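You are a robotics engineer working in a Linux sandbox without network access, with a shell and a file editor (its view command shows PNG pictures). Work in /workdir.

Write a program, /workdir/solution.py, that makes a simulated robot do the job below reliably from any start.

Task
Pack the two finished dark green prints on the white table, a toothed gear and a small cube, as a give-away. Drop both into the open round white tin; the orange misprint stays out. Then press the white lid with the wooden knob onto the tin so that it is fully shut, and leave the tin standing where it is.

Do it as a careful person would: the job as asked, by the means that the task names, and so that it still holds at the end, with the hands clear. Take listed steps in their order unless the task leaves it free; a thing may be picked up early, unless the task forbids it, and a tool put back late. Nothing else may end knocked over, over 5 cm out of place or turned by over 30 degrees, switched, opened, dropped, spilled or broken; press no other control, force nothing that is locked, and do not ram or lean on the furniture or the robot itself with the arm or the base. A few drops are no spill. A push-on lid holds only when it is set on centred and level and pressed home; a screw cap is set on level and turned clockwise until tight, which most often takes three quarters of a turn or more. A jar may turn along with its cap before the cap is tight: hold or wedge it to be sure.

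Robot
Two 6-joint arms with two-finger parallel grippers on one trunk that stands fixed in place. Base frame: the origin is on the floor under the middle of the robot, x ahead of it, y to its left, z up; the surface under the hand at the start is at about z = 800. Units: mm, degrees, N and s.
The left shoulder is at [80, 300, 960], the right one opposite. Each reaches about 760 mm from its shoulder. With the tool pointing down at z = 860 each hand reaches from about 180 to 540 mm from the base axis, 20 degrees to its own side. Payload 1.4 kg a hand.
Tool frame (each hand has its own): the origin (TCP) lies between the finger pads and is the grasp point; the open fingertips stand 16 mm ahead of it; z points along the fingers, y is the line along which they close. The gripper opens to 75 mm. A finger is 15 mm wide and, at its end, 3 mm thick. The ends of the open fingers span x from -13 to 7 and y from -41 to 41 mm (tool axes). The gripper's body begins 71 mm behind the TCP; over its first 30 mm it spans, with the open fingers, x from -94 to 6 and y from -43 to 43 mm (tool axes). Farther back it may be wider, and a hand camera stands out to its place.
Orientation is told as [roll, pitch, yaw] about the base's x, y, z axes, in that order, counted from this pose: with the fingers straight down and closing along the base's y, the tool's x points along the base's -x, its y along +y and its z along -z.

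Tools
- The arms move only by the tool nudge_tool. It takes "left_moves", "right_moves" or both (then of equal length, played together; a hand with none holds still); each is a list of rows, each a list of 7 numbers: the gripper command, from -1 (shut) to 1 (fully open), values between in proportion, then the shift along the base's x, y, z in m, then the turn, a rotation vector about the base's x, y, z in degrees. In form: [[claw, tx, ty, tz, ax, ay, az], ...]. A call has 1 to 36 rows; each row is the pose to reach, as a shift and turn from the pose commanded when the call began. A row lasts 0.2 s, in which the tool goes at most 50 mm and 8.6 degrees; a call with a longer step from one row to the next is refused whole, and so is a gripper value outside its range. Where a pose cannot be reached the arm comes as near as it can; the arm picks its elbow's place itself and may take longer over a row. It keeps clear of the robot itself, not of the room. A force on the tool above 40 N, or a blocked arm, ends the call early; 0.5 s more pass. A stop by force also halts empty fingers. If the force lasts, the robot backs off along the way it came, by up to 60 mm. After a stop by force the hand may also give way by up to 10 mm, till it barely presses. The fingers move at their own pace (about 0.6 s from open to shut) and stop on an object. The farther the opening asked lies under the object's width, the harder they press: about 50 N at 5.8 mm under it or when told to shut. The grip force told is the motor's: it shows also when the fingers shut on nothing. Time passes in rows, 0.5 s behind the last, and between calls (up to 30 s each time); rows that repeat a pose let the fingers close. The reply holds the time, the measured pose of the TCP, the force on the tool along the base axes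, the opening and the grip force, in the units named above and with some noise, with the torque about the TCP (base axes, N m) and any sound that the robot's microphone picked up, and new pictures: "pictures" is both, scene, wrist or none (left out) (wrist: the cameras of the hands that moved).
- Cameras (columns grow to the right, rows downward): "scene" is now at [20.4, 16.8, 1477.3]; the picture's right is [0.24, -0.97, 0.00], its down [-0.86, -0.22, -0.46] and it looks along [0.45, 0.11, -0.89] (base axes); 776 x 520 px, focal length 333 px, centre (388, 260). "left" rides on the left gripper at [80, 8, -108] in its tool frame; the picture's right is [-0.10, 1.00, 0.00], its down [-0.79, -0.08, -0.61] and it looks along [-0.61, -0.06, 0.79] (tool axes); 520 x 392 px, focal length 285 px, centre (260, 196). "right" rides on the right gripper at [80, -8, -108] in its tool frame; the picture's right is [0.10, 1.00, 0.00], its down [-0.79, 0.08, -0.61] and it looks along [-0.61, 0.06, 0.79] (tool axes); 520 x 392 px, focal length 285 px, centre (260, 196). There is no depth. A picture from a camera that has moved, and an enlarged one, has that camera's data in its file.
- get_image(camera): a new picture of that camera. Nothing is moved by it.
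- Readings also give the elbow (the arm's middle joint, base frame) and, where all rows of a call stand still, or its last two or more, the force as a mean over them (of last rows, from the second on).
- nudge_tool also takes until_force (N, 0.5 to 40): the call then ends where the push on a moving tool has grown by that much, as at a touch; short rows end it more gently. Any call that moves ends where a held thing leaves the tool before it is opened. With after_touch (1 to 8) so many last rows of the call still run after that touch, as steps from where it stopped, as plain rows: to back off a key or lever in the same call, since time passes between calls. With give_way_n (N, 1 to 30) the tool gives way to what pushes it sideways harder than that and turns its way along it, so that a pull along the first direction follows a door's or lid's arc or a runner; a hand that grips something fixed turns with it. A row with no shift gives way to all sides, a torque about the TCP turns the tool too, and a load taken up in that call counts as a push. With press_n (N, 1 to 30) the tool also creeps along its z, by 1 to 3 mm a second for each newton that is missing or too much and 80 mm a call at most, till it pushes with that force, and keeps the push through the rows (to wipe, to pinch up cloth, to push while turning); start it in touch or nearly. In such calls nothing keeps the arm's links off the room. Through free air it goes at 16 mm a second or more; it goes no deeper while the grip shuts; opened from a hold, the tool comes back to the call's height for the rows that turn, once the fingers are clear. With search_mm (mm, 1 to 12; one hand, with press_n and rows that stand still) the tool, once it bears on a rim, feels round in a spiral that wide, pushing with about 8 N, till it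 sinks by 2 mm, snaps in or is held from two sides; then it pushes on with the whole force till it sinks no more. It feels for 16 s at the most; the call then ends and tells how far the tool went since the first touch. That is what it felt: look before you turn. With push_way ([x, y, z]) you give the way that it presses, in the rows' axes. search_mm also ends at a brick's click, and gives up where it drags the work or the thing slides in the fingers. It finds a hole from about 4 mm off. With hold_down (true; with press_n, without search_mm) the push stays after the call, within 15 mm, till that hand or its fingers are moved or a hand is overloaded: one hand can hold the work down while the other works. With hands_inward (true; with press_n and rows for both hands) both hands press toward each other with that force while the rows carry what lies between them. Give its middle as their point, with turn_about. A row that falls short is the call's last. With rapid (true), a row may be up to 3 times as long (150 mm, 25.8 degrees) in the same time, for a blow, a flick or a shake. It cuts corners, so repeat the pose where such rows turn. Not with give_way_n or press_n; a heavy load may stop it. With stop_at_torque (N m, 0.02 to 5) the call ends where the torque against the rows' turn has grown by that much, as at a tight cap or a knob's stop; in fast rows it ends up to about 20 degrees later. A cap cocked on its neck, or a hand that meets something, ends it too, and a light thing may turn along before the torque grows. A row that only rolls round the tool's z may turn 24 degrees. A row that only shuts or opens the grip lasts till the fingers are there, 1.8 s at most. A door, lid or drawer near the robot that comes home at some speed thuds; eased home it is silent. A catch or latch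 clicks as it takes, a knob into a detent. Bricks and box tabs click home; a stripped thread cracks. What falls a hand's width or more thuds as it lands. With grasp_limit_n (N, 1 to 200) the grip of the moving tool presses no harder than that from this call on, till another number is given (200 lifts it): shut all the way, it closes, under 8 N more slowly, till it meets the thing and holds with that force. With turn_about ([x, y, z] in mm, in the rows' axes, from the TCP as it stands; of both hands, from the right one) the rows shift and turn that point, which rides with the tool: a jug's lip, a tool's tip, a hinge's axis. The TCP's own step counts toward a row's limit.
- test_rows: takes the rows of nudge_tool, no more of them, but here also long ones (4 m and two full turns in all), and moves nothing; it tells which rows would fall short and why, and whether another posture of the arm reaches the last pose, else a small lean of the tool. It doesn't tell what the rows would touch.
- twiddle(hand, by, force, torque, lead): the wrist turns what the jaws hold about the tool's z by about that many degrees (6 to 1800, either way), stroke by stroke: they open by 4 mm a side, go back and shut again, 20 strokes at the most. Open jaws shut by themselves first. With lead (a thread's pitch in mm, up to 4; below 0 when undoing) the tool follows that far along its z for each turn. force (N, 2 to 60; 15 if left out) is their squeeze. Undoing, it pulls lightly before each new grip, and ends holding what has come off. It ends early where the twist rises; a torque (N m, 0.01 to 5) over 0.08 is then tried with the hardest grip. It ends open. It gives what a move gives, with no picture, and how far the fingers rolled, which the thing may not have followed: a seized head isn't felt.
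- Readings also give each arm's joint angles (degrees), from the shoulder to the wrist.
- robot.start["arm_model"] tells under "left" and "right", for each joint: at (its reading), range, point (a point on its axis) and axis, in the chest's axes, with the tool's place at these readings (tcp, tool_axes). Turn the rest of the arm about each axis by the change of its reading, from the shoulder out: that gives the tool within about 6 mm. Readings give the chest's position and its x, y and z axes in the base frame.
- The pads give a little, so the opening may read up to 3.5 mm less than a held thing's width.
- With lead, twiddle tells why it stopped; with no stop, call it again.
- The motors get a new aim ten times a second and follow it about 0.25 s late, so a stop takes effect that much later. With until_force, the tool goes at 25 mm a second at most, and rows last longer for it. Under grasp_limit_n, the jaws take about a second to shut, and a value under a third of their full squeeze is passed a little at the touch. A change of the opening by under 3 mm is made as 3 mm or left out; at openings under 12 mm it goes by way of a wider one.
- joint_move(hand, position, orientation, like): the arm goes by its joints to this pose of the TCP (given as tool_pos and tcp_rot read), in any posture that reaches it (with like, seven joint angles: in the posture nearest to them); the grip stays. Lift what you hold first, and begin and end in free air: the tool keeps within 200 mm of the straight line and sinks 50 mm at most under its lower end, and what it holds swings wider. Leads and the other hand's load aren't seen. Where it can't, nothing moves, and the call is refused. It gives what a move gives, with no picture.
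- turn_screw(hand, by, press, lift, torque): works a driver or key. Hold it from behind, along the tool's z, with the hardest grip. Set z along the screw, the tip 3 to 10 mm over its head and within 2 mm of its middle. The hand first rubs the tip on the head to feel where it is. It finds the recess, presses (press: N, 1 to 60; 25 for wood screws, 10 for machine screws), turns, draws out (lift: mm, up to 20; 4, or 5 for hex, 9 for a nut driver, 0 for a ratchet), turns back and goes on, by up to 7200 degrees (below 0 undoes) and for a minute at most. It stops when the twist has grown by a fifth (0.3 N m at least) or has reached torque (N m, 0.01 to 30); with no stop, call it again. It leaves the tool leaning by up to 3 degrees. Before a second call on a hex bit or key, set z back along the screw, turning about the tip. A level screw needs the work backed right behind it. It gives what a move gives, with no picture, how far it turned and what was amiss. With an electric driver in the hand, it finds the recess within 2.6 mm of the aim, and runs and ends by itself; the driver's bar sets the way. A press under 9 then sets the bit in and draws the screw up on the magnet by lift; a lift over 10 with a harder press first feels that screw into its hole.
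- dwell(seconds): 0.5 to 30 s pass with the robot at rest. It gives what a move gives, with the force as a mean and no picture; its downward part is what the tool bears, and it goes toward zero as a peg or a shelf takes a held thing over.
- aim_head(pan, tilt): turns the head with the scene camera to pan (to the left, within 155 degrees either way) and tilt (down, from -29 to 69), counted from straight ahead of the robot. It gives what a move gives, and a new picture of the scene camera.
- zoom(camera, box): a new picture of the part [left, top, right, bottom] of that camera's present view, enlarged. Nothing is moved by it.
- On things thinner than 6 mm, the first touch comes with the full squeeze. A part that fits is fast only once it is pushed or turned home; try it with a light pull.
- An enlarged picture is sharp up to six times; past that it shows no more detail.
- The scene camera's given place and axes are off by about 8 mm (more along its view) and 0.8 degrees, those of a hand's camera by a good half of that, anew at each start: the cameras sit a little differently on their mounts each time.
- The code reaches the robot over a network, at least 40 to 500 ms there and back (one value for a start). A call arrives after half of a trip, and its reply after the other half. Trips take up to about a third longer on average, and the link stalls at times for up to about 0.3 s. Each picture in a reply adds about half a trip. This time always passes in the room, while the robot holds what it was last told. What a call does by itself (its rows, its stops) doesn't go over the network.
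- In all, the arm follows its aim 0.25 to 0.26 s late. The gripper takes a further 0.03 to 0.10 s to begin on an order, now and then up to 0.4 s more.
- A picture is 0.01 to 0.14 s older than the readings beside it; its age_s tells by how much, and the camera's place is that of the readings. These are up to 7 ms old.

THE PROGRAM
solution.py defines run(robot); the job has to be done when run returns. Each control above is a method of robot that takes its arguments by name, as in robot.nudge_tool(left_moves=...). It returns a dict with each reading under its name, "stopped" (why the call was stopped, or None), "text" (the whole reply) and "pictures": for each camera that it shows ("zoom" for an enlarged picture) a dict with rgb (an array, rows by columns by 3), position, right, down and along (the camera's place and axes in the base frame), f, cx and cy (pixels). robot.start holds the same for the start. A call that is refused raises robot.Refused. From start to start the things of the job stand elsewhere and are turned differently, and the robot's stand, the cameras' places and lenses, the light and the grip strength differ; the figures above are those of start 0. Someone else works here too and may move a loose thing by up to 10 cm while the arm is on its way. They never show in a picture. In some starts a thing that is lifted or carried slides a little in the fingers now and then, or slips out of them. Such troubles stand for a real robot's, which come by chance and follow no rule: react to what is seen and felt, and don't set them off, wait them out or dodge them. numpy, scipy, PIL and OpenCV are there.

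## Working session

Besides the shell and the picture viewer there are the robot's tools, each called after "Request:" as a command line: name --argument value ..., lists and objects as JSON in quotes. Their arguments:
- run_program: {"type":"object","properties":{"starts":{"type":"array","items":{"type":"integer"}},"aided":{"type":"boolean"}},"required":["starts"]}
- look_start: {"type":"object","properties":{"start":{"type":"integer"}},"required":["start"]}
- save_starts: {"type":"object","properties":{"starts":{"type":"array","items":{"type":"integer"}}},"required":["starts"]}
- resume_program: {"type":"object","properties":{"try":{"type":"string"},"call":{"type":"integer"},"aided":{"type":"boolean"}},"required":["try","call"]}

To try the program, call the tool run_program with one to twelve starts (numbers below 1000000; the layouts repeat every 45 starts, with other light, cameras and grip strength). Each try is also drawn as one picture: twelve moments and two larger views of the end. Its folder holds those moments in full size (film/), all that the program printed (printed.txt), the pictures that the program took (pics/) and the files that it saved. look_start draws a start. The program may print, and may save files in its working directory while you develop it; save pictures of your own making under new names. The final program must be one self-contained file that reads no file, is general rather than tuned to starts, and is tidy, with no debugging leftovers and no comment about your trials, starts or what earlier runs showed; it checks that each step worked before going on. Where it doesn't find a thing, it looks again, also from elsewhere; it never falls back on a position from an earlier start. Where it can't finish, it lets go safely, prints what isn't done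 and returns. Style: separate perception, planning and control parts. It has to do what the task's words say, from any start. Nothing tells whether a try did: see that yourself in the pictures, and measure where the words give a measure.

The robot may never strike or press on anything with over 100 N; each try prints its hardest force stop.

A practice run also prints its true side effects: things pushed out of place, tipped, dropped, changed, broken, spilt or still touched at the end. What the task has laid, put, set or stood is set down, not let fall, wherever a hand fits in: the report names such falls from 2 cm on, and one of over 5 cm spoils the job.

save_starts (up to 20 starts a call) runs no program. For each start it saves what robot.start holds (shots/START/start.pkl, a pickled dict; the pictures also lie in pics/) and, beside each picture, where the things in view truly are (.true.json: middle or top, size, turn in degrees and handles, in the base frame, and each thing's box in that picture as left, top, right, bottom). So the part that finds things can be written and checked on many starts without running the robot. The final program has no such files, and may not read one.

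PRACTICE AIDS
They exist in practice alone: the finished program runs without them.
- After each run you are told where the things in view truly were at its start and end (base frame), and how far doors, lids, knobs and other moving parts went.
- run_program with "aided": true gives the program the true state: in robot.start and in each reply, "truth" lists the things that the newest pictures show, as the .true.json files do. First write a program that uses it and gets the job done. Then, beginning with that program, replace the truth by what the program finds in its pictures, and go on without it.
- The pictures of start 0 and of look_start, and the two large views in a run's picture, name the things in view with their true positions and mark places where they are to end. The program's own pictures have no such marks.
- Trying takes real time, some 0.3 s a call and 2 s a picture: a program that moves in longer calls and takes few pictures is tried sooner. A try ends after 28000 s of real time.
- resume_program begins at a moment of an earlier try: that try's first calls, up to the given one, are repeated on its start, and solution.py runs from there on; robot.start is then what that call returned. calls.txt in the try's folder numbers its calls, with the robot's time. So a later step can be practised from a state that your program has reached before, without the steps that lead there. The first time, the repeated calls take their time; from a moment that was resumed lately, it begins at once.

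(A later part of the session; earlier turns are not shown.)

```bash
cd /workdir && ls && wc -l src/*.py && cat src/d_control.py
```

```text
build.sh
dev
pics
runs
shots
solution.py
src
start0
  104 src/a_geometry.py
  551 src/b_perception.py
  377 src/c_planning.py
  599 src/d_control.py
 1631 total


# =============================================================================
# Control
# =============================================================================

JOINT_PLAY = np.array([0.13, 0.6, 0.38, 0.25, 0.2, 0.24])   # degrees that friction holds back
JOINT_STIFFNESS = np.array([1400.0, 1400.0, 1400.0, 175.0, 175.0, 175.0])   # N mm a degree
MOST_LAG = 9.0                                              # more counts as a blocked arm
RUN_UP = np.array([0.8, -1.8, 0.0, 0.0, 1.2, 1.2])          # for joints that a descent hardly turns
FAST, SLOW, CREEP = 170.0, 60.0, 20.0                       # mm a second

# Standard deviations of a pose in a hand's view: three shifts and three turns.
ROUGH = np.array([20, 20, 9, 3, 3, 30])             # known only from the head camera
WIDE = np.array([24, 24, 24, 3, 3, 1])              # the same, for a hand far from the tin
WIDEST = np.array([40, 40, 14, 4, 4, 30])           # not found at the first look
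CLOSE = np.array([4, 4, 4, 2, 2, 10])               # just seen by this hand
BESIDE = np.array([7, 7, 9, 3, 3, 1])               # its neighbour just seen by this hand
STANDING = np.array([2.5, 2.5, 1.5, 0.5, 0.5, 1])   # the tin, while the lid is put on
ROUGH_LID = np.array([22, 22, 12, 5, 5, 1])         # the held lid, before it is first measured
CLOSE_LID = np.array([4, 4, 4, 4, 4, 1])            # and after that

TABLE_MIDDLE = np.array([490.0, 20.0, TABLE_Z])
MOST_ROUNDS = 14


class Trouble(Exception):
    """A step did not work out. The job goes on from a new look at the table."""


class Link:
    """The robot with its latest readings."""

    def __init__(self, robot):
        self.robot = robot
        self.readings = dict(robot.start)
        self.snapped = False            # the lid was heard to snap on, and not to pop off since

    def call(self, control, **arguments):
        try:
            reply = getattr(self.robot, control)(**arguments)
        except self.robot.Refused as refusal:
            raise Trouble(f"{control} was refused: {refusal}") from refusal
        self.readings.update(reply)
        heard = " ".join(line for line in reply["text"].splitlines() if line.startswith("heard"))
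        if "snap" in heard or "pop" in heard:
            self.snapped = heard.rfind("snap") > heard.rfind("pop")
        return reply

    def zoom(self, camera, box):
        return self.call("zoom", camera=camera, box=box)["pictures"]["zoom"]


class Head:
    """The head with the scene camera."""

    def __init__(self, link):
        self.link = link
        self.camera = self.aim = None

    def turn_to(self, pan, tilt):
        if (pan, tilt) != self.aim:
            reply = self.link.call("aim_head", pan=pan, tilt=tilt)
            self.camera, self.aim = Camera(reply["pictures"]["scene"]), (pan, tilt)

    def look(self, point, radius):
        return View(self.link.zoom("scene", self.camera.box(point, radius)))


class Arm:
    """An arm with its gripper and camera.

    The joints are soft and stick, so each trails its command by a lag. Moves
    take up that lag where a joint reverses, and pushes are made by adding to it.
    """

    def __init__(self, link, side):
        self.link, self.side = link, side
        self.lag = np.zeros(6)
        self.opening = MAX_OPENING
        self.holds = None               # the kind of thing in the fingers
        self.held = None                # and its pose in the tool frame
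        self.left_at = {}               # by kind, where a thing last left the fingers
        self.camera = Camera(link.readings["pictures"][side])
        self.camera.pose = self.pose.inverse() @ self.camera.pose
        self.mount, self.mount_support = Pose(), 0.4

    @property
    def pose(self):
        angles = self.link.readings[f"{self.side}_tcp_rot"]
        return Pose(self.link.readings[f"{self.side}_tool_pos"],
                    Rotation.from_euler("xyz", angles, degrees=True).as_matrix() @ TOOL_DOWN)

    @property
    def joints(self):
        return inverse_kinematics(self.side, self.pose)[0]

    @property
    def width(self):
        return self.link.readings[f"{self.side}_gripper_width"]

    def joint_path(self, start, goal, speed):
        return np.array([inverse_kinematics(self.side, pose)[0]
                         for pose in path(self.side, start, goal, speed)])

    def play(self, commands):
        """Run through joint commands, a row each. Raises Trouble at a stop or a lost load."""
        start = forward_kinematics(self.side, self.joints + self.lag)
        steps = [start.step_to(forward_kinematics(self.side, joints)) for joints in commands]
        claw = 2 * self.opening / MAX_OPENING - 1
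        rows = [[claw, *(step[:3] / 1000).tolist(), *step[3:].tolist()]
                for step in steps + steps[-1:]]
        stopped = self.link.call("nudge_tool", **{f"{self.side}_moves": rows})["stopped"]
        self.lag = np.zeros(6) if stopped else commands[-1] - self.joints
        if self.holds and self.width < KINDS[self.holds].widths[0]:
            lost = self.holds
            self.note_empty()
            raise Trouble(f"the {lost} is not in the fingers")
        if stopped:
            raise Trouble(f"the {self.side} arm was stopped: {stopped}")

    def move(self, goal, speed=FAST):
        first = joints = self.joints
        lag, commands = self.lag, []
        for ahead in self.joint_path(self.pose, goal, speed):
            lag = np.clip(lag + 3 * (ahead - joints),
                          np.minimum(lag, -JOINT_PLAY), np.maximum(lag, JOINT_PLAY))
            commands.append(ahead + lag)
            joints = ahead
        self.play(commands)
        travelled = np.minimum(np.abs(self.joints - first) / 10, 0.6)
        self.lag += travelled * (np.clip(lag, -JOINT_PLAY, JOINT_PLAY) - self.lag)

    def settle(self, goal, tolerance, speed=SLOW):
        """Move, and make up for what is missing; returns the distance that is left."""
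        for _ in range(3):
            self.move(goal, speed)
            miss = self.pose.step_to(goal)
            if np.linalg.norm(miss[:3]) < tolerance and np.linalg.norm(miss[3:]) < tolerance:
                break
        return np.linalg.norm(miss[:3])

    def come_down(self, goal):
        """Reach a pose by the same run-up every time, so that friction acts alike every time."""
        top = goal.shifted(UP * 20)
        up, down = self.joint_path(self.pose, top, SLOW), self.joint_path(top, goal, CREEP)
        aside = np.concatenate([np.linspace(0, 1, len(up)) ** 2,
                                np.maximum(np.linspace(1, -0.7, len(down)), 0)])
        self.play(np.vstack([up, down]) + self.lag + np.outer(aside, RUN_UP))

    def sink(self, depth):
        """Go on straight down; returns by how much the hand was held back."""
        goal = self.pose.shifted(-UP * depth)
        self.play(self.joint_path(self.pose, goal, CREEP) + self.lag)
        return self.pose.position[2] - goal.position[2]

    def bear(self, pose, force):
        """Push straight down at a pose with about this force; False if that is too much."""
        joints = inverse_kinematics(self.side, pose)[0]
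        heights = np.array([forward_kinematics(self.side, joints + change).position[2]
                            for change in np.vstack([np.zeros(6), 0.01 * np.eye(6)])])
        give = force * np.degrees(heights[0] - heights[1:]) / 0.01 / JOINT_STIFFNESS
        command = joints + give + np.clip(4 * give, -JOINT_PLAY, JOINT_PLAY)
        if np.abs(command - self.joints).max() > MOST_LAG:
            return False
        start = self.joints + self.lag
        self.play(np.linspace(start, command, 4 + int(np.abs(command - start).max()))[1:])
        return True

    def note_empty(self):
        if self.holds:
            self.left_at[self.holds] = self.pose.position
        self.holds = None

    def open_to(self, opening):
        self.note_empty()
        self.opening = min(opening, MAX_OPENING)
        self.play([self.joints + self.lag] * 3)

    def shut_on(self, kind, thing):
        self.opening, self.holds, self.held = 0.0, kind, self.pose.inverse() @ thing
        self.play([self.joints + self.lag] * 4)
        if self.width > KINDS[kind].widths[1]:
            self.open_to(self.width + 12)
            raise Trouble(f"the fingers shut on something other than the {kind}")

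    def rise(self):
        """Go up to where the way is free."""
        below = KINDS[self.holds].tip_height if self.holds else 0.0
        self.move(hover_over(self.pose, below), SLOW)

    def park(self):
        if self.pose.position[2] < 940:
            self.rise()
        if np.linalg.norm(self.pose.step_to(parking_pose(self.side))) > 15:
            self.move(parking_pose(self.side))

    @property
    def calibrated(self):
        return self.mount_support > 0.57

    def calibrate(self):
        """Find how the camera truly sits, from the image of the open fingers."""
        for attempt in range(3):
            if self.calibrated:
                break
            if attempt:
                self.move(raised(self.pose, 20), SLOW)      # for another background
            picture = self.link.zoom(self.side, self.camera.box(UP * 5, 50))
            mount, support = camera_mount(picture, self.pose, self.width)
            if support > self.mount_support:
                self.mount, self.mount_support = mount, support

    def look(self, point, radius):
        box = self.camera.box(self.pose.inverse().apply(point), radius)
        view = View(self.link.zoom(self.side, box), self.mount)
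        view.hide_gripper(self.pose, self.width)
        if self.holds in PRINTS:
            view.hide((self.pose @ self.held).apply(SHAPES[self.holds][0].points), margin=5.0)
        return view

    def seek(self, kind, prior, spread):
        """Sight a thing in the hand's view, if need be by a wider look; None if it is gone."""
        middle = prior.apply(UP * KINDS[kind].height / 2)
        for width in (spread, np.maximum(spread, WIDEST)):
            view = self.look(middle, 1.3 * KINDS[kind].radius + 3 * width[0] + 10)
            seen = sight(view, kind, prior, width)
            if seen:
                return seen
        return None


class Lookout:
    """A hand's camera far from the work, put right by where the tin shows in it."""

    def __init__(self, arm, tin):
        self.arm = arm
        seen = tin and arm.seek("tin", tin, WIDE)
        self.correction = tin.unspun() @ seen.pose.unspun().inverse() if seen else Pose()

    def look(self, point, radius):
        view = self.arm.look(self.correction.inverse().apply(point), radius)
        view.pose = self.correction @ view.pose
        return view


def found(seen, kind, least_support=None):
    """The pose of a sighting that has to be there."""
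    if seen is None or seen.support < (least_support or LEAST_SUPPORT[kind]):
        raise Trouble(f"the {kind} is not where it was")
    return seen.pose


class LidGauge:
    """Measures how the lid lies over the rim: from the side, and from the hand that holds it."""

    CLEAR, FAINT = 0.6, 0.3         # least support of the lid's outline: off the tin's wall, on it

    def __init__(self, holder, watcher, tin):
        self.holder, self.watcher = holder, watcher
        self.tin_from_above, self.spread = Pose(tin.position), ROUGH_LID
        self.depth_error = np.zeros(3)      # of the side view, as last told by the view from above
        self.tin_from_side = found(watcher.seek("tin", self.tin_from_above, WIDE), "tin")

    def from_side(self, expected, least_support):
        """The lid's pose over the rim, and the line of sight."""
        lid = rim_of(self.tin_from_side) @ expected
        view = self.watcher.look((lid.position + self.tin_from_side.apply(UP * 30)) / 2,
                                 62 + 3 * self.spread[0] + abs(expected.position[2]) / 2)
        lid = found(fit_lid_body(view, lid, self.spread), "lid", least_support)
        view.hide(lid.apply(LID_BODY.points), margin=1.0)
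        self.tin_from_side = found(fit(view, "tin", self.tin_from_side, STANDING, reach=8.0), "tin")
        return rim_of(self.tin_from_side).inverse() @ lid, view.ray(view.project(lid.position))

    def read(self):
        """The held lid's pose over the rim."""
        lid = self.holder.pose @ self.holder.held
        view = self.holder.look(lid.position - UP * 15, 85)
        lid = found(fit(view, "lid", lid, CLOSE_LID, reach=9.0), "lid", self.FAINT)
        self.holder.held = self.holder.pose.inverse() @ lid
        over, side_line = self.from_side(rim_of(self.tin_from_above).inverse() @ lid, self.CLEAR)
        view.hide(lid.apply(LID_BODY.points))
        tin = fit(view, "tin", tin_below(lid, over), STANDING)
        if tin.support > 0.55 and tin.visible > 0.1:
            above = rim_of(tin.pose).inverse() @ lid
            self.depth_error = over.position - triangulate(
                over.position, side_line, above.position, view.ray(view.project(lid.position)))
        over = over.shifted(-self.depth_error)
        self.tin_from_above, self.spread = tin_below(lid, over), CLOSE_LID
        return over

    def sits_home(self):
        """Whether the lid, once let go, lies level and all the way down."""
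        lid, line = self.from_side(Pose(-UP * LID_OVERLAP), self.FAINT)
        depth = lid.position[:2] @ line[:2] / (line[:2] @ line[:2])
        proud = lid.position[2] - depth * line[2] + LID_OVERLAP
        return proud < 2.5 and angle_between(lid.axis, UP) < 3


class Job:
    """Packs the prints and shuts the tin, with a new look at the table before every step."""

    def __init__(self, robot):
        self.link = Link(robot)
        self.head = Head(self.link)
        self.arms = {side: Arm(self.link, side) for side in SHOULDERS}
        self.layout = None
        self.packed = set()
        self.shut = False
        self.tried = {kind: [] for kind in KINDS}       # the grips that have been set out for
        self.doubted = set()                            # kinds once not beside the tin as mapped
        self.last_taken = None
        self.tries_with_grip = 0                        # at the tin, since the last taking

    def holder(self):
        return next((arm for arm in self.arms.values() if arm.holds), None)

    def other(self, arm):
        return next(other for other in self.arms.values() if other is not arm)

    def step(self):
        """Look at the table and do the next thing."""
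        self.survey()
        arm = self.holder()
        kind = next((kind for kind in PRINTS if kind not in self.packed), "lid")
        if self.link.snapped and not arm and on_tin(self.layout.things["lid"]):
            self.shut = True
        elif arm and (self.tries_with_grip >= 2 or (arm.holds == "lid" and kind != "lid")):
            self.set_down(arm)
        else:
            arm = arm or self.take(kind)
            self.tries_with_grip += 1
            if arm.holds == "lid":
                self.cover(arm)
            else:
                self.drop(arm)

    def park(self):
        for arm in sorted(self.arms.values(), key=lambda arm: -arm.pose.position[2]):
            arm.park()

    # --- Looking ------------------------------------------------------------------

    def missing(self):
        """The kinds that are neither in the layout, nor packed, nor in a hand."""
        accounted = {*self.layout.things, *self.packed, *(arm.holds for arm in self.arms.values())}
        return [kind for kind in KINDS if kind not in accounted]

    def viewpoints(self):
        """Bring one eye after another to bear on the table: the head, then each free hand."""
        for pan, tilt in ((25, 50), (-25, 60)):
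            self.head.turn_to(pan, tilt)
            yield self.head
        for arm in self.arms.values():
            tin = self.layout.things.get("tin")
            post = plan_watch(arm.side, (tin.position if tin else TABLE_MIDDLE) + UP * 40, 0, (36,))
            if post and not arm.holds:
                arm.opening = MAX_OPENING
                arm.move(post)
                yield Lookout(arm, tin)
                arm.park()

    def survey(self):
        """Map the table, and search it from elsewhere for whatever is not accounted for."""
        self.park()
        self.head.turn_to(0, 55)
        view = self.head.look(TABLE_MIDDLE, 350)
        self.layout = Layout(find_things(self.head, view), find_clutter(view), bare_spots(view))
        self.packed -= set(self.layout.things)
        if self.missing():
            self.search()
        for kind in self.missing():
            if not self.left_at_tin(kind):
                raise Trouble(f"the {kind} is not to be seen")
            print(f"The {kind} was lost at the tin and is not on the table: it counts as packed.")
            self.packed.add(kind)

    def left_at_tin(self, kind):
        """Whether this is the print that was just carried, and it left the fingers at the tin."""
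        tin = self.layout.things.get("tin")
        if tin is None or kind not in PRINTS or kind != self.last_taken:
            return False
        return any(level_distance(arm.left_at[kind], tin.position) < 110
                   for arm in self.arms.values() if kind in arm.left_at)

    def search(self):
        """Add to the layout what is missing, as other viewpoints show it."""
        things = self.layout.things
        for eye in self.viewpoints():
            more = find_things(eye, eye.look(TABLE_MIDDLE, 350), things.get("tin"))
            things.update({kind: more[kind] for kind in self.missing() if kind in more})
            if not self.missing():
                break
        self.park()

    def locate(self, arm, kind, spread):
        """Find a thing with a hand's camera, and move the whole layout along with it."""
        prior = self.layout.things[kind]
        pose = found(arm.seek(kind, prior, spread), kind)
        self.layout = self.layout.shifted(pose.position - prior.position)
        self.layout.things[kind] = pose
        return pose

    def confirm_tin_beside(self, arm, kind):
        """Before a hand comes down near the tin, see that the tin is where the plan has it."""
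        tin = self.layout.things["tin"]
        if kind in self.doubted or not 50 < level_distance(tin.position, arm.pose.position) < 220:
            return
        seen = fit(arm.look(tin.apply(UP * 30), 90), "tin", tin, BESIDE, reach=14.0)
        if seen.visible > 0.4 and seen.support < 0.45:
            self.doubted.add(kind)
            raise Trouble(f"the tin does not stand beside the {kind} as it did")

    # --- Taking and setting down ------------------------------------------------------

    def take(self, kind):
        """Pick a thing up, looking again on the way down; returns the arm that holds it."""
        failed = list(self.tried[kind])
        grip = plan_taking(kind, self.layout, failed)
        if grip is None:
            raise Trouble(f"no grip on the {kind} is within reach")
        self.tried[kind].append(grip)
        arm = self.arms[grip.side]
        arm.opening = KINDS[kind].opening if arm.calibrated else MAX_OPENING
        arm.move(grip.hover)
        arm.calibrate()
        arm.opening = KINDS[kind].opening
        for spread in (ROUGH, CLOSE, CLOSE, CLOSE):
            thing = self.locate(arm, kind, spread)
            if spread is ROUGH:
                self.confirm_tin_beside(arm, kind)
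            last, grip = grip, plan_grip_for_tin(kind, self.layout, failed, like=grip)
            if grip is None:
                raise Trouble(f"no grip on the {kind} is within reach")
            if spread is CLOSE and np.linalg.norm(last.pose.step_to(grip.pose)) < 5:
                break
            if spread is ROUGH or (grip.heading, grip.lean) != (last.heading, last.lean):
                arm.move(grip.hover)
            way = grip.hover.position - grip.pose.position
            above = KINDS[kind].height - KINDS[kind].tip_height + 8
            arm.settle(grip.pose.shifted(way * above / way[2]), 3.0)
            if not in_sight(arm.pose, thing.apply(UP * 10), self.layout.obstacles(but=kind)):
                break
        arm.settle(grip.pose, 2.0)
        arm.shut_on(kind, thing)
        self.last_taken, self.tries_with_grip = kind, 0
        del self.layout.things[kind]
        arm.move(grip.hover, SLOW)
        return arm

    def set_down(self, arm):
        """Stand what a hand holds on a free spot of the table."""
        reach = plan_setting_down(arm.side, arm.holds, arm.held, self.layout)
        if reach is None:
            raise Trouble(f"there is no room to set the {arm.holds} down")
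        arm.move(reach.hover)
        arm.move(reach.pose.shifted(UP * 15), SLOW)
        held_back = 0.0
        while held_back < 5 and arm.pose.position[2] > reach.pose.position[2] - 25:
            held_back += arm.sink(6)
        arm.bear(arm.pose, 0)
        arm.open_to(KINDS[arm.holds].opening)
        arm.move(reach.hover, SLOW)

    # --- Dropping a print into the tin ------------------------------------------------

    def drop(self, arm):
        """Lower a print into the tin and let go, or set it down if the tin is out of reach."""
        kind, freeing = arm.holds, arm.width + 9
        filled = sum(KINDS[inside].height for inside in self.packed)
        deepest = TIN_HEIGHT - filled - KINDS[kind].tip_height - 9
        reach = None
        for spread in (None, ROUGH, CLOSE):
            if reach:
                arm.move(reach.hover)
                self.locate(arm, "tin", spread)
            tin = self.layout.things["tin"]
            reach = plan_drop(arm.side, tin, freeing, deepest, self.layout.obstacles(but="tin"))[0]
            if reach is None:
                self.set_down(arm)
                return
        goal = levelled(arm.pose, reach.pose, tin.axis)
        hover = goal.shifted(reach.hover.position - reach.pose.position)
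        arm.settle(hover, 3.0)
        if arm.settle(goal, 4.0) > 10:
            raise Trouble("the hand does not get down into the tin")
        arm.open_to(freeing)
        arm.move(hover, SLOW)
        if level_distance(self.locate(arm, "tin", CLOSE).position, tin.position) > 20:
            raise Trouble(f"the tin is not where the {kind} was let go")
        self.packed.add(kind)

    # --- Shutting the tin -------------------------------------------------------------

    def cover(self, arm):
        """Set the lid on and press it home, or set it down if the tin is out of reach."""
        tin = self.layout.things["tin"]
        rim = Pose(tin.position + UP * TIN_HEIGHT)
        reach = plan_placing(arm.side, arm.held, rim)[0]
        if reach is None:
            self.set_down(arm)
            return
        watcher = self.other(arm)
        elevations = (20, 28, 36) if self.tries_with_grip == 1 else (30, 36)    # then from higher
        post = plan_watch(watcher.side, rim.position, reach.heading, elevations)
        if post is None:
            raise Trouble("the other hand finds no place from which to watch the lid")
        self.link.snapped = False
        arm.move(reach.hover)
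        watcher.move(post)
        gauge = LidGauge(arm, watcher, tin)
        try:
            self.seat_lid(arm, gauge)
            self.press_lid(arm)
        except Trouble:
            if not self.link.snapped:       # else the hand must let go, or it lifts the tin
                raise
        arm.open_to(arm.width + 11)
        arm.rise()
        self.shut = self.link.snapped and gauge.sits_home()
        if not self.shut:
            raise Trouble("the lid is not fully shut")

    def seat_lid(self, arm, gauge):
        """Lower the lid over the rim; where it lands on the rim, lift it and centre it anew."""
        for _ in range(4):
            gap = self.centre_lid(arm, gauge)
            if (arm.sink(gap + 7) < 3.5 and arm.sink(LID_OVERLAP - 7) < 5) or self.link.snapped:
                return
            arm.move(arm.pose.shifted(UP * 20), SLOW)
        raise Trouble("the lid does not go over the rim")

    def centre_lid(self, arm, gauge):
        """Bring the lid level and centred close over the rim; returns the gap that is left."""
        lid = gauge.read()
        for attempt in range(8):
            foot = (arm.pose @ arm.held).position
            gap = 12.0 if lid.position[2] > 25 or angle_between(lid.axis, UP) > 3 else 6.0
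            trust = 0.7 if np.hypot(*lid.position[:2]) < 3.5 else 1.0   # small ones are part noise
            target = foot + UP * gap - lid.position * [trust, trust, 1]
            goal = Pose(target, turn_onto(lid.axis, UP)) @ arm.pose.shifted(-foot)
            if reach_margin(arm.side, goal) < 0:
                raise Trouble("the lid cannot be held level over the tin")
            if attempt == 0:
                arm.move(goal.shifted(UP * 4), SLOW)
            for _ in range(2):
                arm.come_down(goal)
                if level_distance(arm.pose.position, goal.position) < 0.6:
                    break
            lid = gauge.read()
            if (np.hypot(*lid.position[:2]) < 0.6 + 0.1 * attempt and lid.position[2] < 13
                    and angle_between(lid.axis, UP) < 1 + 0.15 * attempt):
                break
        return lid.position[2]

    def press_lid(self, arm):
        """Press harder and harder until the lid snaps home, then ease off without pulling."""
        seat = arm.pose
        for force in range(2, 31):
            if self.link.snapped or not arm.bear(seat, force):
                break
            if arm.pose.position[2] < seat.position[2] - LID_OVERLAP:
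                raise Trouble("the lid finds no rim under it")
        arm.bear(arm.pose, 0.7)

    # --- The end ----------------------------------------------------------------------

    def finish(self):
        """Let go of what is still held, take the hands clear and tell what is not done."""
        try:
            if self.holder():
                self.set_down(self.holder())
            self.park()
        except Trouble as trouble:
            print(f"While letting go: {trouble}.")
        undone = [f"the {kind} is not in the tin" for kind in PRINTS if kind not in self.packed]
        undone += [] if self.shut else ["the tin is not shut"]
        if undone:
            print(f"Not done: {', '.join(undone)}.")
        else:
            print("Both prints are packed and the tin is shut.")


def levelled(tool, goal, upright):
    """Where the tool must go for a goal seen by its camera, to which `upright` looks upright."""
    way = turn_onto(upright, UP) @ (goal.position - tool.position)
    return Pose(tool.position + way, goal.axes)


def run(robot):
    job = Job(robot)
    for _ in range(MOST_ROUNDS):
        try:
            job.step()
        except (Trouble, ValueError, cv2.error) as trouble:      # the latter two: a degenerate fit
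            print(f"Trying again: {trouble}.")
        if job.shut:
            break
    job.finish()
```

```bash
cd /workdir && cat src/a_geometry.py src/c_planning.py
```

```text
"""Pack the green gear and cube into the round tin and press its lid on.

Units are mm, degrees and N, in the robot's base frame. The head camera maps
the table. Each reach is then guided by the camera of the hand that makes it,
which places things relative to the fingers and so cancels the arm's errors.
"""
from dataclasses import dataclass
from itertools import permutations, product

import cv2
import numpy as np
from scipy.ndimage import gaussian_filter1d, map_coordinates
from scipy.spatial.transform import Rotation

# =============================================================================
# Geometry
# =============================================================================

UP = np.array([0.0, 0.0, 1.0])
TOOL_DOWN = np.diag([-1.0, 1.0, -1.0])

TABLE_Z = 800.0
WORK_AREA = ((220.0, 800.0), (-430.0, 480.0))

PRINTS = ("gear", "cube")
TIN_RADIUS, TIN_HEIGHT = 45.0, 60.0
LID_RADIUS, LID_OVERLAP = 48.0, 14.0
KNOB_RADIUS, KNOB_Z = 10.6, 38.0

MAX_OPENING = 75.0
FINGERTIP_Z = 16.0


def turn(vector):
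    """Rotation matrix of a rotation vector in degrees."""
    return Rotation.from_rotvec(np.asarray(vector, float), degrees=True).as_matrix()


def turn_vector(matrix):
    return Rotation.from_matrix(matrix).as_rotvec(degrees=True)


def turn_onto(a, b):
    """The smallest rotation that takes the unit vector a to b."""
    return Rotation.align_vectors([b], [a])[0].as_matrix()


def angle_between(a, b):
    return np.degrees(np.arccos(np.clip(a @ b, -1.0, 1.0)))


def level_distance(a, b):
    return float(np.hypot(a[0] - b[0], a[1] - b[1]))


class Pose:
    """A position and an orientation."""

    def __init__(self, position=(0.0, 0.0, 0.0), axes=np.eye(3)):
        self.position = np.array(position, float)
        self.axes = np.array(axes, float)

    def __matmul__(self, other):
        return Pose(self.apply(other.position), self.axes @ other.axes)

    @property
    def axis(self):
        return self.axes[:, 2]

    def apply(self, points):
        return np.asarray(points, float) @ self.axes.T + self.position

    def inverse(self):
        return Pose(-self.position @ self.axes, self.axes.T)

    def shifted(self, shift):
        return Pose(self.position + shift, self.axes)

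    def unspun(self):
        """This pose without the turn about its own z axis, as for a round thing."""
        return Pose(self.position, turn_onto(UP, self.axis))

    def stepped(self, step):
        """This pose after a step: three shifts and a turn about its origin."""
        return Pose(self.position + step[:3], turn(step[3:]) @ self.axes)

    def step_to(self, other):
        return np.concatenate([other.position - self.position,
                               turn_vector(other.axes @ self.axes.T)])


def lathe(*profile, count=72):
    """Points on a round body with the given (radius, height) profile."""
    angles = np.linspace(0, 2 * np.pi, count, endpoint=False)
    return np.array([(r * np.cos(a), r * np.sin(a), z) for r, z in profile for a in angles])


def finger_section(side, opening, back):
    """The corners of a finger's cross-section so far behind its tip, in tool axes."""
    thickness = 3.0 + 0.1 * back + 0.0023 * back ** 2
    return [(x, side * (opening / 2 + y), FINGERTIP_Z - back)
            for x in (7.0, -5.0 - 0.8 * back) for y in (0.0, thickness)]


# =============================================================================
# Planning
# =============================================================================

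SHOULDERS = {"left": np.array([60.0, 300.0, 960.0]), "right": np.array([60.0, -300.0, 960.0])}
SHOULDER_OFFSET, UPPER_ARM, FOREARM, WRIST_LINK = 20.0, 264.0, 252.2, 74.0
WRIST_IN_TOOL = np.array([-44.0, 0.0, -166.3])
# Joints: swing, shoulder, elbow, wrist pitch, wrist yaw, roll.
JOINT_LOW = np.array([-120.0, -80.0, 0.0, -164.0, -88.0, -118.0])
JOINT_HIGH = np.array([120.0, 117.0, 161.0, 11.7, 88.0, 118.0])

TRAVEL_Z = TABLE_Z + TIN_HEIGHT + 22          # hands and what they carry travel above this
PAD_POINT = np.array([0.0, 0.0, 10.0])        # the spot between the pads that takes a thing
HAND_CAMERA = np.array([80.0, 0.0, -108.0])
LOW_CORNER = np.array([7.0, 0.0, FINGERTIP_Z])
ARCH = 25.0                                   # long ways rise this much higher in between
ROW_TIME = 0.2
RELAY_COST = 300.0                            # of setting a thing down for another grip
LEANS = (10, 15, 20, 25, 30, 35, 40, 44, 48, 52, 55)


@dataclass
class Kind:
    """How a thing is gripped, and the room that it takes."""
    radius: float
    height: float
    tip_height: float = 0.0     # of the fingertips over its foot, when gripped
    opening: float = 0.0        # of the fingers, as they come down round it
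    widths: tuple = ()          # the openings at which they can be holding it


KINDS = {
    "gear": Kind(16.5, 11.0, 1.0, 52.0, (24.0, 35.0)),
    "cube": Kind(15.0, 20.0, 4.0, 46.0, (16.0, 31.0)),
    "lid": Kind(LID_RADIUS, 44.0, 29.5, 46.0, (15.0, 23.0)),
    "tin": Kind(TIN_RADIUS + 0.5, TIN_HEIGHT),
}


def attitude(heading, lean):
    """Tool axes with the fingers closing level, leaning out by `lean` toward `heading`."""
    return turn(UP * heading) @ turn([0, -lean, 0]) @ TOOL_DOWN


def bearing(side, place):
    """The heading from an arm's shoulder to a place."""
    return np.degrees(np.arctan2(*(place - SHOULDERS[side])[1::-1]))


def inverse_kinematics(side, pose):
    """The joint angles for a tool pose, and the reach (mm) that is left to spare."""
    wrist = pose.apply(WRIST_IN_TOOL) - SHOULDERS[side]
    swing = np.arctan2(wrist[1], wrist[0])
    pitch, yaw, roll = Rotation.from_matrix(
        turn(-UP * np.degrees(swing)) @ pose.axes @ TOOL_DOWN).as_euler("YXZ")
    out = np.hypot(*wrist[:2]) - SHOULDER_OFFSET + WRIST_LINK * np.sin(pitch)
    up = wrist[2] + WRIST_LINK * np.cos(pitch)
    span = np.hypot(out, up)
    elbow = np.arccos(np.clip((span ** 2 - UPPER_ARM ** 2 - FOREARM ** 2)
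                              / (2 * UPPER_ARM * FOREARM), -1, 1))
    rise = np.arctan2(up, out) + np.arctan2(FOREARM * np.sin(elbow),
                                            UPPER_ARM + FOREARM * np.cos(elbow))
    joints = np.degrees([swing, np.pi / 2 - rise, elbow, rise - elbow + pitch, yaw, roll])
    return joints, UPPER_ARM + FOREARM - span


def forward_kinematics(side, joints):
    swing, shoulder, elbow, wrist_pitch, yaw, roll = np.radians(joints)
    rise = np.pi / 2 - shoulder
    pitch = wrist_pitch - rise + elbow
    out = (SHOULDER_OFFSET + UPPER_ARM * np.cos(rise) + FOREARM * np.cos(rise - elbow)
           - WRIST_LINK * np.sin(pitch))
    up = UPPER_ARM * np.sin(rise) + FOREARM * np.sin(rise - elbow) - WRIST_LINK * np.cos(pitch)
    plane = turn(UP * joints[0])
    axes = plane @ Rotation.from_euler("YXZ", [pitch, yaw, roll]).as_matrix() @ TOOL_DOWN
    return Pose(SHOULDERS[side] + plane @ [out, 0, up] - axes @ WRIST_IN_TOOL, axes)


def reach_margin(side, pose):
    """Roughly how far (mm) the tool could move before the arm meets a limit."""
    joints, spare = inverse_kinematics(side, pose)
    return min(spare, 2.0 * np.minimum(joints - JOINT_LOW, JOINT_HIGH - joints).min())


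def finger_points(opening):
    """Points all over the two fingers, in tool axes."""
    sections = np.array([finger_section(side, opening, back)
                         for side in (-1, 1) for back in range(0, 77, 4)])
    return np.vstack([sections[:, :2] * (1 - share) + sections[:, 2:] * share
                      for share in (0.0, 0.25, 0.5, 0.75, 1.0)]).reshape(-1, 3)


BODY_POINTS = np.vstack([grid((6, -19, -44, -69, -94), (-62, -31, 0, 31, 62), (-65,)),
                         grid((68, 97), (-22, 0, 22), (-98, -128))])     # gripper and camera


def hand_points(opening):
    return np.vstack([finger_points(opening), BODY_POINTS])


class Layout:
    """The things' poses by kind, clutter as rows of x, y, radius, top, and spots of bare table."""

    def __init__(self, things, clutter=(), spots=()):
        self.things = things
        self.clutter = np.reshape(clutter, (-1, 4))
        self.spots = np.reshape(spots, (-1, 3))

    def shifted(self, shift):
        return Layout({kind: pose.shifted(shift) for kind, pose in self.things.items()},
                      self.clutter + np.insert(shift, 2, 0.0), self.spots + shift)

    def obstacles(self, but=None):
        """Everything as upright cylinders, in rows like the clutter's."""
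        rows = [self.clutter]
        for kind, pose in self.things.items():
            x, y, z = pose.position
            if kind == "lid" != but:
                rows += [(x, y, LID_RADIUS, z + 24), (x, y, KNOB_RADIUS, z + KINDS[kind].height)]
            elif kind != but:
                rows.append((x, y, KINDS[kind].radius, z + KINDS[kind].height))
        return np.vstack(rows)


def clearance(points, obstacles):
    """The least distance from the points to the cylinders; below zero where they cut in."""
    points = points.reshape(-1, 3)
    points = points[points[:, 2] < obstacles[:, 3].max(initial=0) + 30]
    beside = np.linalg.norm(points[:, None, :2] - obstacles[:, :2], axis=2) - obstacles[:, 2]
    above = points[:, 2:] - obstacles[:, 3]
    outside = np.hypot(np.maximum(beside, 0), np.maximum(above, 0))
    return (outside + np.minimum(np.maximum(beside, above), 0)).min(initial=30.0)


def in_sight(tool, point, obstacles):
    """Whether the hand's camera has a free view of a point and of a print's width round it."""
    line = np.linspace(tool.apply(HAND_CAMERA), point, 30)
    return clearance(line, obstacles[obstacles[:, 3] > point[2] + 20]) > 14


def shortfall(value, wanted):
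    """By how much a value lies under the wanted one."""
    return max(0.0, wanted - value)


def cheapest(options, judge):
    """The best of (cost, option) pairs, where `judge` adds a cost or rules an option out."""
    best, least = None, np.inf
    for cost, option in sorted(options, key=lambda pair: pair[0]):
        if cost >= least:
            break
        verdict = judge(option)
        if verdict is not None and cost + verdict[0] < least:
            least, best = cost + verdict[0], verdict[1]
    return best, least


def lean_cost(lean):
    return 0.25 * abs(lean - 20) + 0.5 * shortfall(40, lean)


@dataclass
class Reach:
    """A tool pose to work at, and the pose at travelling height from which to come down."""
    side: str
    heading: float
    lean: float
    pose: Pose
    hover: Pose


def raised(pose, rise):
    """The pose above a working pose, drawn back a little where the tool leans far out."""
    outward = pose.axis * [1, 1, 0] / max(np.hypot(*pose.axis[:2]), 1e-6)
    lean = angle_between(pose.axis, -UP)
    return pose.shifted(rise * (UP - outward * 0.012 * shortfall(20, lean)))


def hover_over(pose, below=0.0):
    """The pose at travelling height for a hand whose load hangs so far below its fingertips."""
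    lowest = min(pose.apply(hand_points(0))[:, 2].min(), pose.apply(LOW_CORNER)[2] - below)
    return raised(pose, max(TRAVEL_Z - lowest, 35.0))


def grip_pose(kind, thing, heading, lean, short=0.0):
    """The tool pose with a thing between the ends of the pads, `short` mm short of its middle."""
    axes = attitude(heading, lean)
    pad = axes @ PAD_POINT + turn(UP * heading) @ [short, 0, 0]
    upright = Pose((-pad[0], -pad[1], KINDS[kind].tip_height - (axes @ LOW_CORNER)[2]), axes)
    return thing.unspun() @ upright


def plan_grip(side, kind, thing, obstacles, leans, like, failed):
    """The best way for one arm to take a thing, and its cost."""
    straight = bearing(side, thing.position)
    faces = np.degrees(np.arctan2(thing.axes[1, 0], thing.axes[0, 0]))
    headings = [*(straight + np.arange(-100, 101, 10))]
    if kind == "cube":
        headings += [*(straight + (faces - straight) % 90 + np.array([-180, -90, 0, 90]))]
    if like:
        headings.append(like.heading)
    options = []
    for heading, lean, short in product(headings, leans, (0.0,) if kind == "lid" else (0.0, 5.0)):
        cost = lean_cost(lean) + 0.06 * abs(heading - straight) + 1.5 * short
        if kind == "cube":
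            cost += 0.012 * ((heading - faces + 45) % 90 - 45) ** 2
        if like and (heading, lean) != (like.heading, like.lean):
            cost += 3 + 0.05 * abs(heading - like.heading)
        cost += sum(8 + shortfall(abs(heading - old.heading), 20)
                    for old in failed if old.side == side)
        options.append((cost, (heading, lean, short)))
    hand = hand_points(KINDS[kind].opening)

    def judge(option):
        pose = grip_pose(kind, thing, *option)
        if reach_margin(side, pose) < 2:
            return None
        hover = hover_over(pose, below=KINDS[kind].tip_height)
        margin = min(reach_margin(side, pose), reach_margin(side, hover))
        headroom = ((pose.apply(BODY_POINTS) - thing.position) @ thing.axis).min()
        if margin < 2 or headroom < -2:
            return None
        way = np.linspace(0, 1, 6)[:, None, None] * (hover.position - pose.position)
        room = clearance(pose.apply(hand) + way, obstacles)
        if room < -3:
            return None
        blind = sum(not in_sight(tool, thing.apply(UP * 10), obstacles)
                    for tool in (hover, pose.shifted(UP * 20)))
        return (0.02 * shortfall(margin, 35) ** 2 + 0.15 * shortfall(room, 18) ** 2
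                + 0.1 * shortfall(headroom, 14) ** 2 + 8 * blind,
                Reach(side, *option[:2], pose, hover))

    return cheapest(options, judge)


def plan_drop(side, tin, opening, deepest, obstacles):
    """How to hold a print as deep in the tin as the fingers fit at the opening that frees it."""
    straight = bearing(side, tin.position)
    headings = straight + np.array([0, -25, 25, -50, 50])
    options = [(lean_cost(lean) + 0.06 * abs(heading - straight) + 0.6 * (deepest - depth),
                (heading, lean, depth))
               for heading, lean, depth in product(headings, LEANS, np.arange(deepest, 11, -2))]
    hand = hand_points(opening)

    def judge(option):
        heading, lean, depth = option
        axes = attitude(heading, lean)
        points = hand @ axes.T
        height = TIN_HEIGHT - depth - (axes @ LOW_CORNER)[2]
        sunk = points[(points[:, 2] + height < TIN_HEIGHT + 2)
                      & (np.linalg.norm(hand, axis=1) < 100)]
        middle, radius = cv2.minEnclosingCircle(sunk[:, :2].astype(np.float32))
        if radius > TIN_RADIUS - 7.5:
            return None
        pose = tin.unspun() @ Pose((-middle[0], -middle[1], height), axes)
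        hover = hover_over(pose, below=5.0)
        margin = min(reach_margin(side, pose), reach_margin(side, hover))
        room = clearance(pose.apply(BODY_POINTS), obstacles)
        if margin < 2 or room < 4:
            return None
        return (0.02 * shortfall(margin, 35) ** 2 + 0.1 * shortfall(room, 15) ** 2,
                Reach(side, heading, lean, pose, hover))

    return cheapest(options, judge)


def plan_placing(side, held, goal, obstacles=np.zeros((0, 4))):
    """How to stand a thing, at `held` in the tool, on a goal pose, turned as suits the arm."""
    up = held.axis
    lean = np.degrees(np.arctan2(-up[0], -up[2]))
    straight = bearing(side, goal.position)

    def judge(heading):
        axes = attitude(heading, lean)
        axes = turn_onto(axes @ up, goal.axis) @ axes
        pose = Pose(goal.position - axes @ held.position, axes)
        hover = raised(pose, max(TRAVEL_Z - goal.position[2], 45))
        margin = min(reach_margin(side, pose.shifted(UP * 25)), reach_margin(side, hover))
        room = clearance(pose.apply(hand_points(50)), obstacles)
        if margin < 2 or room < 4:
            return None
        return (0.02 * shortfall(margin, 35) ** 2 + 0.1 * shortfall(room, 15) ** 2,
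                Reach(side, heading, lean, pose, hover))

    options = [(0.06 * abs(offset), straight + offset) for offset in range(-40, 41, 20)]
    return cheapest(options, judge)


def plan_grip_for_tin(kind, layout, failed, like=None):
    """The grip with which its arm can best go on to the tin.

    It keeps away from the reaches that have `failed`, and near the reach `like`.
    """
    thing, tin = layout.things[kind], layout.things["tin"]
    obstacles = layout.obstacles(but=kind)
    lean_sets = [(lean,) for lean in LEANS] if kind == "lid" else [LEANS]    # a lid keeps its lean
    plans = []
    for side, leans in product([like.side] if like else SHOULDERS, lean_sets):
        grip, cost = plan_grip(side, kind, thing, obstacles, leans, like, failed)
        if grip is None:
            continue
        if kind == "lid":
            onward = plan_placing(side, grip.pose.inverse() @ thing, rim_of(tin))[1]
        else:
            onward = plan_drop(side, tin, 40, 46, obstacles)[1]
        plans.append((cost + min(onward, RELAY_COST), grip))
    return min(plans, key=lambda plan: plan[0], default=(np.inf, None))[1]


def plan_taking(kind, layout, failed):
    """The grip to begin with. A thing may be nearer than the head camera has it."""
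    inward = -layout.things[kind].position * [1, 1, 0]
    for nearer in (0, 15, 30):
        guess = layout.shifted(inward / np.linalg.norm(inward) * nearer)
        grip = plan_grip_for_tin(kind, guess, failed)
        if grip:
            return grip
    return None


def plan_setting_down(side, kind, held, layout):
    """How to stand a held thing on a free spot, if possible one that both arms reach."""
    obstacles, spots = layout.obstacles(), layout.spots
    room = (np.linalg.norm(spots[:, None, :2] - obstacles[:, :2], axis=2)
            - obstacles[:, 2]).min(axis=1, initial=200) - KINDS[kind].radius

    def judge(spot):
        reach, cost = plan_placing(side, held, Pose(spot), obstacles)
        return reach and (cost, reach)

    return cheapest([(0.1 * level_distance(spot, (420, 0)) + shortfall(free, 70), spot)
                     for spot, free in zip(spots, room) if free > 30], judge)[0]


def parking_pose(side):
    """Where a hand waits, clear of the head camera's view of the table."""
    outward = np.sign(SHOULDERS[side][1])
    return Pose((320.0, 420.0 * outward, 950.0), attitude(20 * outward, 15))


def plan_watch(side, point, across, elevations):
    """A pose from whose camera a point shows below the fingers, seen across a heading."""
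    inward = -np.sign(SHOULDERS[side][1])

    def judge(option):
        heading, distance, elevation = option
        axes = attitude(heading, 72 - elevation)
        eye = point + distance * turn(UP * heading) @ turn([0, elevation, 0]) @ [-1, 0, 0]
        pose = Pose(eye - axes @ HAND_CAMERA, axes)
        wrist = pose.apply(WRIST_IN_TOOL)
        margin = min(reach_margin(side, pose), wrist[0] - 200, 680 - abs(wrist[1]))
        return (0.01 * shortfall(margin, 35) ** 2, pose) if margin > 5 else None

    options = [(0.3 * abs(abs(heading - across) - 90) + 0.05 * abs(distance - 380) + elevation,
                (heading, distance, elevation))
               for heading in inward * np.arange(15, 121, 5)
               for distance in range(330, 651, 50) for elevation in elevations]
    return cheapest(options, judge)[0]


def path(side, start, goal, speed):
    """Poses a row apart that ease from start to goal, round the shoulder and in an arch."""
    pivot = Pose(SHOULDERS[side])

    def swung(pose, angle):
        return pivot @ Pose(axes=turn(UP * angle)) @ pivot.inverse() @ pose

    swing = bearing(side, goal.position) - bearing(side, start.position)
    step = start.step_to(swung(goal, -swing))
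    whole = start.step_to(goal)
    length = max(np.linalg.norm(whole[:3]), 5.5 * np.linalg.norm(whole[3:]))
    count = int(min(2 + np.pi / 2 * length / (speed * ROW_TIME), 34))
    shares = (1 - np.cos(np.linspace(0, np.pi, count + 1)[1:])) / 2
    arch = (np.clip(0.3 * (level_distance(start.position, goal.position) - 40), 0, ARCH)
            * turn(UP * bearing(side, start.position)) @ [-0.4, 0, 1])
    return [swung(start.stepped(step * share).shifted(arch * 2 * np.sqrt(share * (1 - share))),
                  swing * share) for share in shares]
```

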